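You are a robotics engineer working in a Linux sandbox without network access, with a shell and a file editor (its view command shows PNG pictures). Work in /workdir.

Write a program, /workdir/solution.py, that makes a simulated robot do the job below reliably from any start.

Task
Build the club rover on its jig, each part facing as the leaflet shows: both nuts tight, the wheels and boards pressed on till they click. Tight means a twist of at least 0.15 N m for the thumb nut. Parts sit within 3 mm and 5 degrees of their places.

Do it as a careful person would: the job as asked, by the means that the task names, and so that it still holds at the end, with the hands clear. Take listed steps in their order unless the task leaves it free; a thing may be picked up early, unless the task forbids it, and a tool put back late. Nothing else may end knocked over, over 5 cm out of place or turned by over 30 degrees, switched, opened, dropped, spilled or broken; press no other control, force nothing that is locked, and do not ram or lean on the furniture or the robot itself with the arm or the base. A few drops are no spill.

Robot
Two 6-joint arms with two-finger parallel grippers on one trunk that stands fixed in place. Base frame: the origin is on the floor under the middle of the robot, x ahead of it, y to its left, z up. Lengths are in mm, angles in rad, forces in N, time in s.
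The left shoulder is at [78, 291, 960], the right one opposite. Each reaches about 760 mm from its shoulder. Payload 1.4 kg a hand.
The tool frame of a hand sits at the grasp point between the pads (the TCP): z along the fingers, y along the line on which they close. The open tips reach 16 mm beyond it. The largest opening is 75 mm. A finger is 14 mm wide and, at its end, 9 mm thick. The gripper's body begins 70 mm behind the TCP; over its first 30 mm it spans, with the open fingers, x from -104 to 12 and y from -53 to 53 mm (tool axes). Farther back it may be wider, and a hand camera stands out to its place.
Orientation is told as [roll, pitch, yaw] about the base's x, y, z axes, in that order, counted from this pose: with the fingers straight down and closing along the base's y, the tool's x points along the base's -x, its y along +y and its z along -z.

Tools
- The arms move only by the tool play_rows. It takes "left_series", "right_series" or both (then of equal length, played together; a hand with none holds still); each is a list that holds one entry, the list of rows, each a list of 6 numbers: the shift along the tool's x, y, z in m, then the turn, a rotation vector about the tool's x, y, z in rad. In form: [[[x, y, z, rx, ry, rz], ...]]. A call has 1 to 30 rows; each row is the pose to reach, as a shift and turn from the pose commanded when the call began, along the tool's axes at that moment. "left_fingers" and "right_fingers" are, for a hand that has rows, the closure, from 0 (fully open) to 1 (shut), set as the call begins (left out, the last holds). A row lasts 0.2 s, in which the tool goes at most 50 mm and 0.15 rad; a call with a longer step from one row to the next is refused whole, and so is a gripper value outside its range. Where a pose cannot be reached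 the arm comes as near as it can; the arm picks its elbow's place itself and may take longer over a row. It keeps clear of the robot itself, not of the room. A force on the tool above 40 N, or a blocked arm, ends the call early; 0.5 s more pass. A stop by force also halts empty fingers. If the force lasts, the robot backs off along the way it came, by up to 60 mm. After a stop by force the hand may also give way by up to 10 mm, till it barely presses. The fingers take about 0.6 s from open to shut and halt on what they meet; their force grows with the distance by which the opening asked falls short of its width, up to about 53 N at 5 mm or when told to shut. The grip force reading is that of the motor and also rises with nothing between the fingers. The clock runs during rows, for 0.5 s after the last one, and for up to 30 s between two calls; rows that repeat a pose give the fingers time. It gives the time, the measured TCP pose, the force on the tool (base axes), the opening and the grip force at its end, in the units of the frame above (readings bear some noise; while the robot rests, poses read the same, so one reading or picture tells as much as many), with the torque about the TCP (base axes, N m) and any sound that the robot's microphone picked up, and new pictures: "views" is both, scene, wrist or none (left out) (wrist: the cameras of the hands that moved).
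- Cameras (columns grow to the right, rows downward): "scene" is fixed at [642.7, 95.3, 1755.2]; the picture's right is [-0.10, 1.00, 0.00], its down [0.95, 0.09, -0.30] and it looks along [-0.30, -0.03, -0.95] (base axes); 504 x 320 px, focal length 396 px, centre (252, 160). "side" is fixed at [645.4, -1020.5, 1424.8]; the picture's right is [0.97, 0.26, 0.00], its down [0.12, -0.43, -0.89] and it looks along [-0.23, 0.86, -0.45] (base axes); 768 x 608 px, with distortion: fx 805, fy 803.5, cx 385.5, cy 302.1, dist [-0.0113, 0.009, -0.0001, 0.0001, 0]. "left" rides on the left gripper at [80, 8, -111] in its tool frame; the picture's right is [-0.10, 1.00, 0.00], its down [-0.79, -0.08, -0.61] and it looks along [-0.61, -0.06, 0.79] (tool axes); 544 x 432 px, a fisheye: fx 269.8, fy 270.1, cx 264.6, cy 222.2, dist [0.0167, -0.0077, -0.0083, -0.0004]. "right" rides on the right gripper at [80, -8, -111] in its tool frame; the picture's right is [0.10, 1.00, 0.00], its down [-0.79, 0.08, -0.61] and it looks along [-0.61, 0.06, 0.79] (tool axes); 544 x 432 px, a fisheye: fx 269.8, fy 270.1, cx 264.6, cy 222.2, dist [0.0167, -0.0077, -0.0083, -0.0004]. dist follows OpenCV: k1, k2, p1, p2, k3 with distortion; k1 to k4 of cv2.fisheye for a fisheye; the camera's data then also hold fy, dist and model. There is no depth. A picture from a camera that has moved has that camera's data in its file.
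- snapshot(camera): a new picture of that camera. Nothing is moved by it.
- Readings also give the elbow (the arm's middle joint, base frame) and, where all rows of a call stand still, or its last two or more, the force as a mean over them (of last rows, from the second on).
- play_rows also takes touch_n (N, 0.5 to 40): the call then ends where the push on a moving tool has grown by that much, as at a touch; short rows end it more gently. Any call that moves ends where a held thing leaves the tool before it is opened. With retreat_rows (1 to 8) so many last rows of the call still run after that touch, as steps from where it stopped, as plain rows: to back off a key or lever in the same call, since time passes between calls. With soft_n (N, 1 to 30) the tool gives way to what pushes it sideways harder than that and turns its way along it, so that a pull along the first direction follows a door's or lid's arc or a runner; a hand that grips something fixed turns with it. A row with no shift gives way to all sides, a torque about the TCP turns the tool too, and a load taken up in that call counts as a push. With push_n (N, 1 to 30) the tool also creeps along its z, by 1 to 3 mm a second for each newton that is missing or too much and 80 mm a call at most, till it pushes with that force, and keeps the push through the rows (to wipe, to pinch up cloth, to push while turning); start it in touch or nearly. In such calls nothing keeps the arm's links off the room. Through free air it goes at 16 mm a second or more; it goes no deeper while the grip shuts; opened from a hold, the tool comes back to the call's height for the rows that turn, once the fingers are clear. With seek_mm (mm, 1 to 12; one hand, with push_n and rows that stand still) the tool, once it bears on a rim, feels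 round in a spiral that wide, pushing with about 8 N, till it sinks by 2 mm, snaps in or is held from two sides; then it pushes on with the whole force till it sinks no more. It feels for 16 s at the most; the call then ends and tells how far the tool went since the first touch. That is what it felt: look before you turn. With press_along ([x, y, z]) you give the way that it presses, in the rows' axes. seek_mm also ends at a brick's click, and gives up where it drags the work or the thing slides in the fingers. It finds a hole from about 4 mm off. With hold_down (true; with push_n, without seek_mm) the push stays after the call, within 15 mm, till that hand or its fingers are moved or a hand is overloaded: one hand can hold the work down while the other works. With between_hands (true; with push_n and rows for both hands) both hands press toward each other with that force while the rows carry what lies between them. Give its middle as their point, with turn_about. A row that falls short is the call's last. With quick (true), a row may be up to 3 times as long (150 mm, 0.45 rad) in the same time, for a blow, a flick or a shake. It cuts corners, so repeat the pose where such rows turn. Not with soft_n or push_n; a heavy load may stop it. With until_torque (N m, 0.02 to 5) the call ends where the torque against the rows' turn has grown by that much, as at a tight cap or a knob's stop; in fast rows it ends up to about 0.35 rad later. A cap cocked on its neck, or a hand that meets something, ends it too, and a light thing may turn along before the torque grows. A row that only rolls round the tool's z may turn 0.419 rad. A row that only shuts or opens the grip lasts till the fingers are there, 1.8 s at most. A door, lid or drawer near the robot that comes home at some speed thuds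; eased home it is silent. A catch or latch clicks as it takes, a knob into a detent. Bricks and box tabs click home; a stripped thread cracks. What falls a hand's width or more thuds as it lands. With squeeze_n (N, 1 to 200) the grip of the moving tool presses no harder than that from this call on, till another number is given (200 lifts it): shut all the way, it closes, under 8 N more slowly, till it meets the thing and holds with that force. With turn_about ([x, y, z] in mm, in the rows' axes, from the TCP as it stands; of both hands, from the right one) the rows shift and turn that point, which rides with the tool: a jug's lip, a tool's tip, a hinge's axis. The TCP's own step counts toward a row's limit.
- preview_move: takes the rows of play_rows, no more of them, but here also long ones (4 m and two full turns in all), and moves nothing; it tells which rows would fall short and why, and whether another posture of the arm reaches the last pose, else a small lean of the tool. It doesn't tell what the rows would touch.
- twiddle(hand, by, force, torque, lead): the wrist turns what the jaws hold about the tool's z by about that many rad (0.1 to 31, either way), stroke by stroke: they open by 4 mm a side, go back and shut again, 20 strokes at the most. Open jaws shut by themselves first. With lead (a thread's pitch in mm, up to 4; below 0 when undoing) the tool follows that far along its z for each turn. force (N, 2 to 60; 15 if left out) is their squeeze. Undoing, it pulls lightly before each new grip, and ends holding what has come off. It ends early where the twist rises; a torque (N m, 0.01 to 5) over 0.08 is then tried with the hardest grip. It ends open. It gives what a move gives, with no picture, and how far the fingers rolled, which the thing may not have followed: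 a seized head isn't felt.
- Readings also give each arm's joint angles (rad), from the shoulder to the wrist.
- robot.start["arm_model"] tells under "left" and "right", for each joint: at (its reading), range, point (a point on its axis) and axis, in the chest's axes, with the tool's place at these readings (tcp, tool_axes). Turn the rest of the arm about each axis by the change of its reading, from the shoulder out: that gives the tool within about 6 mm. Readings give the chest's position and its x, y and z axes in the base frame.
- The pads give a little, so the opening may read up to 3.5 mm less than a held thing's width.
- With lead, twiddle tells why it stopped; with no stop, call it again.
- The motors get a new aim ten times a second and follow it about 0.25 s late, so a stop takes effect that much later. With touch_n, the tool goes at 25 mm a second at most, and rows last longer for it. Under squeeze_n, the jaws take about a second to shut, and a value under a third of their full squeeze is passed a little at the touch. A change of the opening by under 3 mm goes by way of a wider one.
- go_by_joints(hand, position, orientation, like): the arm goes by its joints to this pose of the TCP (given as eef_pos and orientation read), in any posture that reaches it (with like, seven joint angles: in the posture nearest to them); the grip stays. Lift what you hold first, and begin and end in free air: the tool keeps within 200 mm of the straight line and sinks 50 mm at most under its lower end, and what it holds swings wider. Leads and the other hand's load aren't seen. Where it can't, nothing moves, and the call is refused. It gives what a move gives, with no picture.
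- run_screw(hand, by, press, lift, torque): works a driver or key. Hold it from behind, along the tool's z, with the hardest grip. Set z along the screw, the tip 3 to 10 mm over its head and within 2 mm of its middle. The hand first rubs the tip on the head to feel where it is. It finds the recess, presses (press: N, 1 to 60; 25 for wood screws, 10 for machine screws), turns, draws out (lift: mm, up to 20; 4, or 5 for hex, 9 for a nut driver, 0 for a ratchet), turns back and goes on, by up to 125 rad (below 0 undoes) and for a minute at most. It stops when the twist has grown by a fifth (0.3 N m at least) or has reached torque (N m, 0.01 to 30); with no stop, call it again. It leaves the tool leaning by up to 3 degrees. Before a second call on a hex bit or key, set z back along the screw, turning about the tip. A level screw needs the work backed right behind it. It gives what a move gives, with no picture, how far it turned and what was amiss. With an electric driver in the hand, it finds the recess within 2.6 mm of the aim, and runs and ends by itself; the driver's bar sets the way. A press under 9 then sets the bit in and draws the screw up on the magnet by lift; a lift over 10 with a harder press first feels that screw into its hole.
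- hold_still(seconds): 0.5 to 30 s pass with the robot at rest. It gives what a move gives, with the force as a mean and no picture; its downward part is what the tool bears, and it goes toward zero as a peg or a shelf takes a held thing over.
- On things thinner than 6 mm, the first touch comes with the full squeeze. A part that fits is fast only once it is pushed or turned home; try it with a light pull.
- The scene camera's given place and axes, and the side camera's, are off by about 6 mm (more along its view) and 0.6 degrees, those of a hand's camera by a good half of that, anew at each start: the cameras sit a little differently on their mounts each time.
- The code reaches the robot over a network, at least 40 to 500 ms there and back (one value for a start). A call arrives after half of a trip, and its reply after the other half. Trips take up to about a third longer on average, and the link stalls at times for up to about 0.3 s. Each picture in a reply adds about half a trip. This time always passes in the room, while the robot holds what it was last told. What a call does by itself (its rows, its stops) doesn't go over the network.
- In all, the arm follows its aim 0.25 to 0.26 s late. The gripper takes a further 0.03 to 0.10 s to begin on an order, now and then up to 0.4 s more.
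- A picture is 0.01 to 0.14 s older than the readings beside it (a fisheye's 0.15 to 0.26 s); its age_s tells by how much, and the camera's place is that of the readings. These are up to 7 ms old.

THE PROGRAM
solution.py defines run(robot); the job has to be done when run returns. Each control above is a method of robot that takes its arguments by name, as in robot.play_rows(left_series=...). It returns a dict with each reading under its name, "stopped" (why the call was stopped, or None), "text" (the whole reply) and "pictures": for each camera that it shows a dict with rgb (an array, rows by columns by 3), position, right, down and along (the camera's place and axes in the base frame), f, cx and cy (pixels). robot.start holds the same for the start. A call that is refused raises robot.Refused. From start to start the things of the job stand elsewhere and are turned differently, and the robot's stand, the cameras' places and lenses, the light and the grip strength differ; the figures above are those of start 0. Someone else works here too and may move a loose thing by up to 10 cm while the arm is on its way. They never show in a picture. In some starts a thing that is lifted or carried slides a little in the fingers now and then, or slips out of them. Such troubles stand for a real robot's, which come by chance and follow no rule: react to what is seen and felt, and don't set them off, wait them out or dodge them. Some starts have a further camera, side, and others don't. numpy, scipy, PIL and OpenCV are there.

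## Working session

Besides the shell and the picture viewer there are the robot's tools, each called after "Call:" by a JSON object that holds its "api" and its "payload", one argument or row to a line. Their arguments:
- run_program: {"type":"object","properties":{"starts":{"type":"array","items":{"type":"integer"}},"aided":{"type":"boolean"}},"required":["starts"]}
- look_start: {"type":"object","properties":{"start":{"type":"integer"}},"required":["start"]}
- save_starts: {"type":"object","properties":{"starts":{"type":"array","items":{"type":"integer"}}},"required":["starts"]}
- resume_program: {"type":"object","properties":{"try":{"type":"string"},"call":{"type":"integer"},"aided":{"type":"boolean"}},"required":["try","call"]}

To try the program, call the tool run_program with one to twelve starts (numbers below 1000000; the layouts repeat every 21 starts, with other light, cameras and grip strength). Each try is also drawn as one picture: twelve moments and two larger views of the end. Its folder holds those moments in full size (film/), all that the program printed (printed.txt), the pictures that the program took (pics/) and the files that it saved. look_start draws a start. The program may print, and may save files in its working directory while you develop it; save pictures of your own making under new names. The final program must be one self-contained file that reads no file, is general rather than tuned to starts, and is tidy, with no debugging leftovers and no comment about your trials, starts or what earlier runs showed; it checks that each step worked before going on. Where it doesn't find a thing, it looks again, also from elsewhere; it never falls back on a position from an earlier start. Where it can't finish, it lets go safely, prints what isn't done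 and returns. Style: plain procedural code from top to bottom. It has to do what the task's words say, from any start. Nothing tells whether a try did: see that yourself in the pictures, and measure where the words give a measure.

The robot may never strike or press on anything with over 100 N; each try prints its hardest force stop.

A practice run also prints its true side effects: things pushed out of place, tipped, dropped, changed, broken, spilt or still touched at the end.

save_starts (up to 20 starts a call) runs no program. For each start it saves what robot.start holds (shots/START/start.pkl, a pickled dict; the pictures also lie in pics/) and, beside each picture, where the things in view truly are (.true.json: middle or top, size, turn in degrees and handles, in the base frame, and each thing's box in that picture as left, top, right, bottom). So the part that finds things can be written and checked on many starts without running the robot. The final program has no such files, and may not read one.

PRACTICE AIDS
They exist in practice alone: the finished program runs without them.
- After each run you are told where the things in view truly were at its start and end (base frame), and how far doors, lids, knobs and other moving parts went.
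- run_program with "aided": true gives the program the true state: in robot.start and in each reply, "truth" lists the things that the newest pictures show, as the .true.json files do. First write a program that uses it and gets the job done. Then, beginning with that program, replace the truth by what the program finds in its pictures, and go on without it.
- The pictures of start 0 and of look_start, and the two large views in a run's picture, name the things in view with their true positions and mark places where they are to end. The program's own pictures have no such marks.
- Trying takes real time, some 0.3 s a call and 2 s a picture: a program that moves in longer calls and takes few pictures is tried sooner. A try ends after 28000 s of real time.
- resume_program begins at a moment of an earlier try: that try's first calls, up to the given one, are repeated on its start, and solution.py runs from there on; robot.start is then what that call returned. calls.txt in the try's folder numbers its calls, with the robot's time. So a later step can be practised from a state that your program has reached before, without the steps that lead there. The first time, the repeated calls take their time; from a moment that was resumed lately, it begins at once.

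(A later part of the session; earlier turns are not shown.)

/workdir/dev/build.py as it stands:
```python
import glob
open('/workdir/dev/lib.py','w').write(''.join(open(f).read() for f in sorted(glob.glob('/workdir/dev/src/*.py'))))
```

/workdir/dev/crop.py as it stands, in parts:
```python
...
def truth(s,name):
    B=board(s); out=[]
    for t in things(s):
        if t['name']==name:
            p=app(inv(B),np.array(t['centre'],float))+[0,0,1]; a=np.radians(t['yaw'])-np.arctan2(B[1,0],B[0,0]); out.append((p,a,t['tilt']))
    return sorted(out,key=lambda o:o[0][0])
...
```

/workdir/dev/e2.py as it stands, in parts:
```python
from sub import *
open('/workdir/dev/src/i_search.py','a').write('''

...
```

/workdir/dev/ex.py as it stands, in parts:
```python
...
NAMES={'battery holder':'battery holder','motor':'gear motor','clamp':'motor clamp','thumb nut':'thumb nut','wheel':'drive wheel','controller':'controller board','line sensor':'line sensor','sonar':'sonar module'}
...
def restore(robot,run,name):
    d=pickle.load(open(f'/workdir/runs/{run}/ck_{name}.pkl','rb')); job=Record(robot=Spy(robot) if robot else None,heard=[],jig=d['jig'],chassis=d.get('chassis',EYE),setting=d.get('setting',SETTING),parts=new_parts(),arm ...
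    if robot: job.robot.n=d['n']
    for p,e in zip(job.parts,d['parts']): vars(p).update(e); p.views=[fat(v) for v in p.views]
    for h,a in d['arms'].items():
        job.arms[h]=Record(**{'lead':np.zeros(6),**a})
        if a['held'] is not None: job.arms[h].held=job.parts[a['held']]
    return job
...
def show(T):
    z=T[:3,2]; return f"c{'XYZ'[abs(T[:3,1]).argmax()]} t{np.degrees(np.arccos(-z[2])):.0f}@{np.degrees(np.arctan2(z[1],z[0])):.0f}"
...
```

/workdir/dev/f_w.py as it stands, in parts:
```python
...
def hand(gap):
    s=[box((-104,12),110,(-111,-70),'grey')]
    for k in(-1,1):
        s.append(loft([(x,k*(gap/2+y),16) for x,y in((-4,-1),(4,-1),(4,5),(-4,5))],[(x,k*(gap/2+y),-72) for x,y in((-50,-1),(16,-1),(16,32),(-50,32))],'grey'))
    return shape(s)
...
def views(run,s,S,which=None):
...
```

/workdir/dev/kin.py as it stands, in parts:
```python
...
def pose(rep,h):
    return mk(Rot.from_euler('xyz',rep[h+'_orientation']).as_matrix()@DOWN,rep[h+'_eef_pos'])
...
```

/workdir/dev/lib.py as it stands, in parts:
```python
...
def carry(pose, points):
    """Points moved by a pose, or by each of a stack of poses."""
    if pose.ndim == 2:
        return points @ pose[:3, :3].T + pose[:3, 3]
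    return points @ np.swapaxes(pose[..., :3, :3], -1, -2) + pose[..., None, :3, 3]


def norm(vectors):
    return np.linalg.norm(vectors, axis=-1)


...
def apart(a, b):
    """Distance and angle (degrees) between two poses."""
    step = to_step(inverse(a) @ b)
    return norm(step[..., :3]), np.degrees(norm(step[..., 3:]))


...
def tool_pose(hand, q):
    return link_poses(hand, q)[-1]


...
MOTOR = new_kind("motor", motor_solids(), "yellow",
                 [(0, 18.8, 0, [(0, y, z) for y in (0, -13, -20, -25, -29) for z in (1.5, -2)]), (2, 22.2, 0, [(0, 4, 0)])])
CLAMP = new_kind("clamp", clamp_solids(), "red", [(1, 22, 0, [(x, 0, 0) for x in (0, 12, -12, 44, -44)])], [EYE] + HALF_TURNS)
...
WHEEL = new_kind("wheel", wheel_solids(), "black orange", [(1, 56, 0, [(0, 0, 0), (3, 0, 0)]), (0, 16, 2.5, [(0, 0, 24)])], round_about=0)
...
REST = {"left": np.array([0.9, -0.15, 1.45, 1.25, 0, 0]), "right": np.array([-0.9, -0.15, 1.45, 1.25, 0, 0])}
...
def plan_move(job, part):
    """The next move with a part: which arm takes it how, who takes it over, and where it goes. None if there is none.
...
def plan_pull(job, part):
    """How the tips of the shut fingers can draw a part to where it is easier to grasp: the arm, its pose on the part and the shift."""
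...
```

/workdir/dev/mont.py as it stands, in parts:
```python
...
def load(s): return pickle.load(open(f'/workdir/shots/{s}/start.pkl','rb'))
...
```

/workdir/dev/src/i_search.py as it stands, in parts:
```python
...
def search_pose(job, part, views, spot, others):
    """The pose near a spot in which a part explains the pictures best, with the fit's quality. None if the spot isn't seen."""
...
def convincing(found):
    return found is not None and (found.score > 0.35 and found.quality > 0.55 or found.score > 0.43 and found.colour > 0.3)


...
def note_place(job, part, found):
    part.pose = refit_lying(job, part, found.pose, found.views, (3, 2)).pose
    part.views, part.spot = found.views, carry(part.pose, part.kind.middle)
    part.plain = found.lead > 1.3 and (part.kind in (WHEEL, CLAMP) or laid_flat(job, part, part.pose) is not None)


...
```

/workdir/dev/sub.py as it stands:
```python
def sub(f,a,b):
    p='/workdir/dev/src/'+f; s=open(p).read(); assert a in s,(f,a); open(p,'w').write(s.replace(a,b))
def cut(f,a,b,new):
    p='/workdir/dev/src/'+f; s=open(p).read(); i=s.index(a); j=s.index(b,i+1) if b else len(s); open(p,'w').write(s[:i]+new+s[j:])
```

```bash
cd /workdir/dev; export OMP_NUM_THREADS=1 OPENBLAS_NUM_THREADS=1; cat > pl.py <<'E'
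from ex import *
import glob,time
RUN={int(d.split('start')[1])%21:d.split('/')[-1] for d in sorted(glob.glob('/workdir/runs/039_*')+glob.glob('/workdir/runs/040_*'))}
def job_for(s):
    job=restore(None,RUN[s],'L') if s in RUN else restore(None,{2:'037_start2',7:'038_start7',12:'038_start12'}[s],'0')
    for a in job.arms.values(): a.q=REST[a.hand].copy(); a.aim=tool_pose(a.hand,a.q)
    return job
def desc(m):
    if m.goal is None: return f'LOOSE {m.arm.hand[0].upper()}{m.width:.0f}/{m.true.width:.0f} {show(m.start@m.grasp)} {apart(m.grasp,m.true.grasp)[1]:.0f}deg'
    o=f'{m.arm.hand[0].upper()}{m.width:.0f} {show(m.start@m.grasp)}>{show(m.goal@m.grasp)}'
    return o+(' OVER '+desc(m.taker) if getattr(m,'taker',None) else '' if m.final else ' LAY')
if __name__=='__main__':
  ks=eval(sys.argv[1])
  for s in eval(sys.argv[2]):
    job=job_for(s)
    for k,p in enumerate(job.parts):
        if k in ks and p.pose is not None:
            t=time.time()
            try:
                m=plan_move(job,p)
                if m is None: a,T,w,_=plan_pull(job,p); print(s,k,p.name,'PULL',a.hand,show(T),w.round(),p.pose[:3,3].round(),f'{time.time()-t:.0f}s',flush=True)
                elif m.cost>5 or m.goal is None or len(ks)<4: print(s,k,p.name,f'{m.cost:.1f}',desc(m),f'{time.time()-t:.0f}s',flush=True)
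            except Trouble as e: print(s,k,e,p.pose[:3,3].round(),p.pose[2,:3].round(2),f'{time.time()-t:.0f}s',flush=True)
        p.pose=p.home
E
python3 - <<'E'
from pl import *
for s in sorted(RUN):
    job=job_for(s); line=''
    for p in job.parts:
        if p.pose is None: line+=f' | {p.name} NONE'; continue
        c,_,tilt=min(truth(s,NAMES[p.kind.name]),key=lambda x:norm(x[0]-carry(p.pose,p.kind.middle)))
        d=norm(c-carry(p.pose,p.kind.middle)); t=np.degrees(np.arccos(np.clip(p.pose[2,2],-1,1)))
        if p.kind not in (WHEEL,) and (d>2.6 or (min(abs(t-tilt),abs(180-t-tilt) if p.kind in(MOTOR,CLAMP) else 99)>4)): line+=f' | {p.name} d{d:.1f} t{t:.0f}/{tilt}'
        elif tilt not in(0,90) and p.kind is not WHEEL: line+=f' ({p.name[:8]} {tilt})'
    print(s,line)
E
cat /workdir/runs/039_start224/log.txt | cut -c1-150 | head -50
```

```text
0  | left motor d1.5 t180/90 | right motor d1.1 t0/90 (controll 16) | line sensor d2.6 t49/49
1  | left motor d1.4 t180/90 | right motor d1.4 t0/90 | line sensor d3.1 t51/51
3  | left motor d0.5 t180/90 | right motor d1.4 t0/90 (controll 16) (sonar 97)
4  | left motor d0.3 t180/90 | right motor d0.6 t0/90
5  | left motor d2.1 t180/90 | right motor d0.7 t0/90 | clamp d1.2 t5/0 (right th 45)
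6  (battery  17) | left motor d0.5 t180/90 | right motor d1.1 t0/90 (controll 16)
8  | left motor d1.7 t180/90 | right motor d1.0 t0/90 (right th 23) (controll 15)
9  | left motor d1.6 t180/90 | right motor d0.8 t0/90 | line sensor d3.3 t51/52
10  | left motor d1.6 t180/90 | right motor d0.7 t0/90 (controll 16)
11  | left motor d2.0 t180/90 | right motor d0.6 t0/90
13  (battery  17) | left motor d1.7 t180/90 | right motor d0.5 t0/90
14  | left motor d1.7 t180/90 | right motor d0.7 t0/90 (right th 45) | controller NONE (sonar 167)
15  (battery  20) | left motor d0.8 t180/90 | right motor d1.2 t0/90 (left thu 20) (right th 45) (controll 16)
16  | left motor d2.2 t180/90 | right motor d0.8 t0/90 (left thu 45) (controll 16)
17  (battery  2) | left motor d0.8 t180/90 | right motor d0.6 t0/90 (line sen 16)
18  | left motor d1.4 t180/90 | right motor d0.8 t0/90 (controll 16)
19  | left motor d1.5 t180/90 | right motor d1.4 t0/90 (left thu 18)
20  | left motor d0.6 t180/90 | right motor d1.1 t0/90 (controll 16) | line sensor d2.6 t0/0
 find controller [216. 136. 760.] [0.4  0.44 2.35]
 find controller [-12. 240. 784.] [ 0.03 -0.05  0.  ]
 find controller [ -52. -148.  760.] [ 0.3  -0.01  0.  ]
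 closely controller [216. 136. 760.] [0.44 0.91 2.14]
 find sonar [ 404. -100.  750.] [0.43 0.99 2.67]
 closely sonar [ 404. -100.  750.] [0.49 1.63 1.54]
CKPT 0 38 t 102.3
 closely left thumb nut [-338.   16.  757.] [0.73 2.49 1.28]
 closely right thumb nut [  -7. -177.  747.] [0.34 1.38 1.13]
 closely right thumb nut [  -5. -177.  748.] [0.57 2.14 1.63]
 closely controller [210. 140. 756.] [0.39 1.04 2.89]
 closely controller [210. 141. 756.] [0.39 1.05 3.39]
 closely controller [210. 141. 756.] [0.39 1.04 3.06]
 find controller [208. 136. 760.] [0.42 0.58 3.79]
 find controller [-16. 240. 784.] [ 0.09 -0.29  0.  ]
 closely controller [208. 136. 760.] [0.41 0.94 2.26]
 closely controller [210. 140. 756.] [0.4  0.86 2.61]
 closely controller [210. 140. 756.] [0.39 0.73 4.82]
 closely controller [-16. 240. 784.] [ 0.08 -0.26  0.  ]
 find controller [220. 136. 760.] [0.4  0.33 1.59]
 find controller [ -8. 240. 784.] [ 0.03 -0.49  0.  ]
 find controller [-124.  212.  784.] [ 0.05 -0.1   0.  ]
 closely controller [220. 136. 760.] [0.42 0.65 5.23]
 closely controller [211. 141. 756.] [0.42 0.7  2.94]
 closely controller [210. 141. 756.] [0.41 0.7  3.89]
 closely controller [ -8. 240. 784.] [ 0.04 -0.2   0.  ]
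 closely controller [-124.  212.  784.] [ 0.03 -0.29  0.  ]
 find controller [216. 136. 760.] [0.34 0.4  2.28]
 find controller [-12. 240. 784.] [ 0.07 -0.39  0.  ]
 find controller [-124.  212.  784.] [ 0.03 -0.42  0.  ]
 closely controller [216. 136. 760.] [0.4  1.04 2.7 ]
 closely controller [210. 140. 756.] [0.41 0.93 3.31]
 closely controller [210. 140. 756.] [0.46 0.87 4.76]
 closely controller [210. 140. 756.] [0.4  1.11 3.69]
 closely controller [210. 141. 756.] [0.4  1.1  2.78]
 closely controller [210. 141. 756.] [0.4  1.09 2.97]
the controller is nowhere to be seen
CKPT L 166 t 416.1
```

```bash
cd /workdir/dev; export OMP_NUM_THREADS=1 OPENBLAS_NUM_THREADS=1; python3 - <<'E'
from sub import *
sub('i_search.py','found.score > 0.35 and found.quality > 0.55 or','found.score > 0.33 and found.colour > 0.6 or')
sub('i_search.py','part.plain = found.lead > 1.3 and (','part.plain = found.lead > 1.3 and found.quality > 0.55 and (')
E
python3 build.py; python3 - <<'E'
from pl import *
import shutil
d=pickle.load(open('/workdir/runs/039_start224/ck_L.pkl','rb'))
V=pickle.load(open('/workdir/runs/039_start224/views.pkl','rb')); job=job_for(14)
V=[fat(v) for v in V[-4:]]; f=search_pose(job,job.parts[8],V,np.array([210,141,756.]),[]); print(f.score,f.colour,np.degrees(np.arccos(f.pose[2,2])))
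d['parts'][8]['pose']=f.pose; pickle.dump(d,open('/workdir/runs/039_start224/ck_L.pkl','wb'))
E
(python3 pl.py "range(11)" "range(0,21,2)" > /tmp/p0.txt 2>&1 &) ; timeout 560 python3 pl.py "range(11)" "range(1,21,2)" > /tmp/p1.txt 2>&1; sleep 15; cat /tmp/p0.txt /tmp/p1.txt | sort -n -s -k1,1
```

```text
0.3403860814695329 0.9147057004276887 16.558130221443925
0 3 clamp 5.6 R22 cY t30@179>cX t85@112 OVER L22 cX t61@-59>cY t5@-0 7s
0 9 line sensor 4.4 LOOSE R38/29 cY t15@95 34deg 4s
0 10 sonar PULL right cX t45@56 [-45. -78.   0.] [333. -68. 762.] 18s
1 8 controller 5.4 R44 cX t25@90>cY t25@150 LAY 4s
1 9 line sensor 4.3 LOOSE L38/29 cY t17@96 34deg 4s
1 10 sonar 6.9 R21 cY t5@-152>cZ t48@-161 OVER L13 cZ t43@41>cY t10@180 12s
2 5 right thumb nut 1.5 LOOSE R24/23 cY t2@61 11deg 19s
2 10 sonar 9.5 R16 cX t45@78>cX t55@152 OVER L13 cZ t60@48>cY t10@0 6s
3 3 clamp 6.1 L22 cY t50@-179>cY t59@40 OVER R22 cY t81@-144>cY t10@180 8s
3 6 left wheel 8.6 L16 cX t54@90>cZ t80@62 OVER R56 cX t66@-113>cY t38@-160 4s
3 10 sonar PULL right cY t35@88 [ 53. -14.   0.] [247. 181. 741.] 15s
4 9 line sensor 6.6 R29 cX t15@-58>cX t15@-60 LAY 6s
4 10 sonar 6.2 R21 cY t40@-158>cY t51@-153 OVER L13 cZ t67@65>cY t30@0 11s
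5 5 right thumb nut 2.8 LOOSE L24/23 cX t45@69 11deg 11s
5 9 line sensor 3.5 LOOSE R52/29 cY t49@28 34deg 1s
5 10 sonar 10.3 R45 cY t0@-159>cX t0@-120 LAY 13s
6 3 clamp 6.2 L22 cY t55@-180>cY t68@26 OVER R22 cY t82@-150>cY t25@180 6s
6 4 left thumb nut PULL left cZ t52@136 [ -0. -90.   0.] [-376.   11.  747.] 15s
6 6 left wheel 6.9 L16 cX t54@91>cX t40@90 0s
6 9 line sensor 5.0 R29 cX t5@114>cX t5@-120 LAY 5s
6 10 sonar 7.3 R21 cY t45@174>cZ t66@-144 OVER L13 cX t54@37>cY t45@180 6s
7 5 right thumb nut PULL left cY t35@72 [-39.  39.   0.] [-183.  126.  758.] 15s
7 8 controller 6.6 R44 cX t36@110>cY t31@150 LAY 4s
7 10 sonar 7.6 R21 cY t35@171>cY t63@158 OVER L13 cZ t52@31>cY t15@0 5s
8 9 line sensor 9.2 R28 cY t1@-103>cY t52@-157 OVER L29 cX t57@83>cY t40@0 6s
8 10 sonar PULL right cY t35@96 [29. -8.  0.] [121. 167. 752.] 15s
9 9 line sensor 4.2 LOOSE L38/29 cY t16@57 34deg 1s
9 10 sonar PULL right cZ t45@120 [ 78. -45.   0.] [ 74. 135. 762.] 14s
10 8 controller 2.9 LOOSE R56/52 cX t44@65 11deg 1s
10 10 sonar 7.7 R21 cY t0@-109>cY t44@-151 OVER L13 cZ t51@62>cY t60@0 8s
11 8 controller 5.2 R52 cY t10@144>cX t10@60 LAY 4s
11 10 sonar 7.9 R21 cY t20@-4>cY t56@-161 OVER L13 cZ t45@58>cY t10@0 10s
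12 10 sonar 7.6 R21 cY t20@165>cX t69@84 OVER L13 cY t38@-17>cY t30@0 9s
13 8 controller PULL right cZ t52@112 [28. 48.  0.] [107. 129. 764.] 15s
13 9 line sensor 5.3 R29 cX t10@117>cY t10@150 LAY 7s
13 10 no hand can get at the sonar [ 13. 137. 762.] [0. 1. 0.] 18s
14 8 controller PULL right cZ t45@112 [-21.  21.   0.] [210. 142. 758.] 16s
14 10 sonar 9.4 R45 cY t3@-27>cZ t75@146 OVER L13 cY t55@-8>cY t55@0 6s
15 3 clamp 5.9 R22 cY t10@178>cX t85@116 OVER L22 cX t59@-46>cY t30@0 8s
15 5 right thumb nut 3.0 LOOSE L24/23 cX t31@63 11deg 12s
15 7 right wheel 4.1 LOOSE R20/16 cX t56@81 11deg 4s
15 8 controller 6.1 R52 cX t7@128>cY t10@180 LAY 4s
15 10 sonar 6.4 R21 cX t50@103>cX t56@144 OVER L13 cZ t76@-32>cY t60@0 6s
16 0 battery holder 3.0 LOOSE R64/58 cX t45@80 11deg 2s
16 10 sonar 6.2 R21 cY t45@28>cY t54@-170 OVER L13 cZ t72@13>cY t55@0 8s
17 4 left thumb nut PULL left cZ t58@104 [ 0. 30.  0.] [-223.  159.  746.] 16s
17 9 line sensor 6.1 R29 cX t24@150>cX t35@-120 LAY 6s
17 10 sonar 10.9 L21 cY t0@115>cX t0@10 LAY 8s
18 8 controller PULL right cZ t45@72 [-21.  21.   0.] [320. 137. 758.] 16s
18 9 line sensor 5.3 R29 cX t10@84>cY t10@-150 LAY 6s
18 10 sonar 7.8 R21 cX t0@-44>cY t50@-155 OVER L13 cX t52@74>cY t55@0 8s
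19 8 controller 5.7 R52 cY t1@-63>cY t0@0 LAY 3s
19 10 sonar 12.1 R45 cX t40@102>cY t40@180 LAY 6s
20 7 right wheel 8.9 R16 cX t58@91>cX t80@125 OVER L56 cZ t72@-32>cY t35@-0 4s
20 8 controller 4.2 LOOSE R46/44 cX t55@53 11deg 1s
20 9 line sensor 8.1 R29 cX t60@108>cX t60@120 LAY 5s
20 10 sonar 3.4 LOOSE L50/45 cX t0@137 34deg 1s
```

```bash
cd /workdir; ls; ls dev dev/src; wc -l dev/src/*.py; cat solution.py; cat dev/build.py; cat dev/ex.py
```

```text
dev
pics
runs
shots
solution.py
start0
v
dev:
W.pkl
__pycache__
ba.pkl
ba.py
ba2.pkl
ba2.py
build.py
c2.py
cam.py
ch.pkl
crop.py
dv.py
e1.py
e2.py
e3.py
e4.py
e5.py
e6.py
e_tmp.py
ex.py
f_ch.py
f_g.py
f_g2.py
f_g3.py
f_k.py
f_m.py
f_p.py
f_w.py
f_w2.py
kin.py
lib.py
mfit.py
mkposes.py
mont.py
o1.py
o2.py
pl.py
src
sub.py
t1.py
t10.py
t11.py
t12.py
t13.py
t14.py
t15.py
t16.py
t17.py
t18.py
t2.py
t3.py
t4.py
t5.py
t6.py
t7.py
t8.py
t9.py
t_cal.py
t_cal2.py
t_dir.py
t_jig.py
t_m.py
t_reach.py
t_x.py
tab.py
tr.py
tri.py
vis.py
vw.py
xp.py

dev/src:
a_geom.py
b_solid.py
c_models.py
c_parts.py
d_track.py
e_calib.py
g_clear.py
h_move.py
i_find.py
i_search.py
j_plan.py
k_handle.py
l_turn.py
m_main.py
   205 dev/src/a_geom.py
   108 dev/src/b_solid.py
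    72 dev/src/c_models.py
   189 dev/src/c_parts.py
    72 dev/src/d_track.py
   182 dev/src/e_calib.py
    72 dev/src/g_clear.py
   261 dev/src/h_move.py
    87 dev/src/i_find.py
   298 dev/src/i_search.py
   229 dev/src/j_plan.py
   357 dev/src/k_handle.py
    70 dev/src/l_turn.py
    85 dev/src/m_main.py
  2287 total
import sys; sys.path.insert(0,'/workdir/dev')
from ex import *
def run(robot):
    import io, contextlib, traceback
    with open('log.txt','w') as f, contextlib.redirect_stdout(f):
        job=start_job(Spy(robot))
        try:
            look_round(job); ckpt(job,'0')
            for p in job.parts:
                try: locate(job,p)
                except Trouble as e: print(e)
        except Exception: traceback.print_exc(file=sys.stdout)
        ckpt(job,'L'); save()
import glob
open('/workdir/dev/lib.py','w').write(''.join(open(f).read() for f in sorted(glob.glob('/workdir/dev/src/*.py'))))
# experiment helpers: truth-aided starts and logging
from dv import *
import lib, time
class Spy:
    def __init__(s,r): s.r=r; s.start=r.start; s.Refused=r.Refused; s.last=r.start; s.n=0; s.loud=True
    def __getattr__(s,name):
        def f(**k):
            rep=getattr(s.r,name)(**k); s.n+=1
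            if name!='snapshot':
                s.last=rep
                extra=[l for l in rep['text'].split('\n') if l and not l.startswith(('left_','right_','chest','time','stops so far','left joints','right joints','truth'))]
                if extra and s.loud: print(' >>',s.n,[e[:150] for e in extra],end=' ')
            return rep
        return f
VIEWS=[]
_hv=lib.hand_view
def hv(job,arm,p):
    v=_hv(job,arm,p); v.tool=actual(job,arm); v.gap=arm.gap; v.q=arm.q; v.call=job.robot.n; v.ogap=job.arms[OTHER[arm.hand]].gap; v.chassis=job.chassis; v.parts=[(p.name,p.pose) for p in job.parts]; VIEWS.append(v); return v
lib.hand_view=hv
def slim(v):
    return Record(**{**vars(v),'image':None,'rgb':cv2.imencode('.jpg',v.rgb,[cv2.IMWRITE_JPEG_QUALITY,97,cv2.IMWRITE_JPEG_SAMPLING_FACTOR,cv2.IMWRITE_JPEG_SAMPLING_FACTOR_444])[1],'near':[],'nearp':[T for _,T in v.near],'ogap':getattr(v,'ogap',75)})
def fat(v):
    if v.rgb.ndim<3:
        v.rgb=cv2.imdecode(v.rgb,1); P=v.nearp
        v.near=list(zip([PALM,model(finger_solids(v.gap),20),PALM,model(finger_solids(v.ogap),20),ROBOT_PLATE],P))
    set_gain(v,v.gain); return v
def save():
    pickle.dump([slim(v) for v in VIEWS],open('views.pkl','wb'))
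def loadviews(run):
    return [fat(v) for v in pickle.load(open(f'/workdir/runs/{run}/views.pkl','rb'))]
NAMES={'battery holder':'battery holder','motor':'gear motor','clamp':'motor clamp','thumb nut':'thumb nut','wheel':'drive wheel','controller':'controller board','line sensor':'line sensor','sonar':'sonar module'}
def rel(T,H):
    d=to_step(inverse(shift(H[:3,3]))@T@inverse(pose_of(H[:3,:3],(0,0,0)))); return np.r_[d[:3],np.degrees(d[3:])].round(1)
def wrench(job,arm):
    r=job.robot.last; R=job.jig[:3,:3].T; return np.r_[R@np.array(r.get(arm.hand+'_mean force',r[arm.hand+'_wrist_force'])),R@np.array(r[arm.hand+'_wrist_torque'])]
def ckpt(job,name):
    d=dict(jig=job.jig,chassis=job.chassis,setting=job.setting,n=job.robot.n,parts=[{k:[slim(x) for x in v] if k=='views' else v for k,v in vars(p).items() if k in('pose','done','tries','fast','spot','views','plain','origin')} for p in job.parts],
      arms={h:{**vars(a),'held':None if a.held is None else [p is a.held for p in job.parts].index(True)} for h,a in job.arms.items()})
    pickle.dump(d,open(f'ck_{name}.pkl','wb')); print('CKPT',name,job.robot.n,'t',job.robot.last['time_s'])
def restore(robot,run,name):
    d=pickle.load(open(f'/workdir/runs/{run}/ck_{name}.pkl','rb')); job=Record(robot=Spy(robot) if robot else None,heard=[],jig=d['jig'],chassis=d.get('chassis',EYE),setting=d.get('setting',SETTING),parts=new_parts(),arms={})
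    if robot: job.robot.n=d['n']
    for p,e in zip(job.parts,d['parts']): vars(p).update(e); p.views=[fat(v) for v in p.views]
    for h,a in d['arms'].items():
        job.arms[h]=Record(**{'lead':np.zeros(6),**a})
        if a['held'] is not None: job.arms[h].held=job.parts[a['held']]
    return job
def layout(robot):
    T=robot.start['truth']; T=T['things'] if isinstance(T,dict) else T
    c=np.array([t['centre'] for t in T if t['name']=='battery holder'][0])
    return int(np.argmin([norm(c-[t['centre'] for t in things(s) if t['name']=='battery holder'][0]) for s in range(21)]))
def show(T):
    z=T[:3,2]; return f"c{'XYZ'[abs(T[:3,1]).argmax()]} t{np.degrees(np.arccos(-z[2])):.0f}@{np.degrees(np.arctan2(z[1],z[0])):.0f}"
lib.rel,lib.show,lib.wrench=rel,show,wrench
def trial(robot,which,first=None):
    import traceback
    job=first or start_job(Spy(robot))
    try:
        if first is None: look_round(job); ckpt(job,'0')
        for k in which:
            try: build_in(job,job.parts[k])
            except Trouble as e: print('GAVE UP',e); recover(job)
            ckpt(job,str(k+1))
    except Exception: traceback.print_exc(file=sys.stdout)
    save(); print('DONE',[(p.name[:8],p.done) for k,p in enumerate(job.parts) if k in which],'t',job.robot.last['time_s'])
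    return job
TRACE=[]
_play=lib.play
def play_(job,arm,path,gap=None,**o):
    import inspect
    try: return _play(job,arm,path,gap,**o)
    finally:
        TRACE.append(Record(n=job.robot.n,t=job.robot.last['time_s'],hand=arm.hand,who='<'.join(f.function for f in inspect.stack(0)[1:4]),actual=actual(job,arm),cmd=commanded(job,arm),
            free=true_tool(job,arm,aimed(arm)-arm.lead),gap=arm.gap,w=wrench(job,arm),rows=len(path),q=arm.q,aim=aimed(arm)))
lib.play=play=play_
_save=save
def save():
    _save(); pickle.dump(TRACE,open('trace.pkl','wb'))
```

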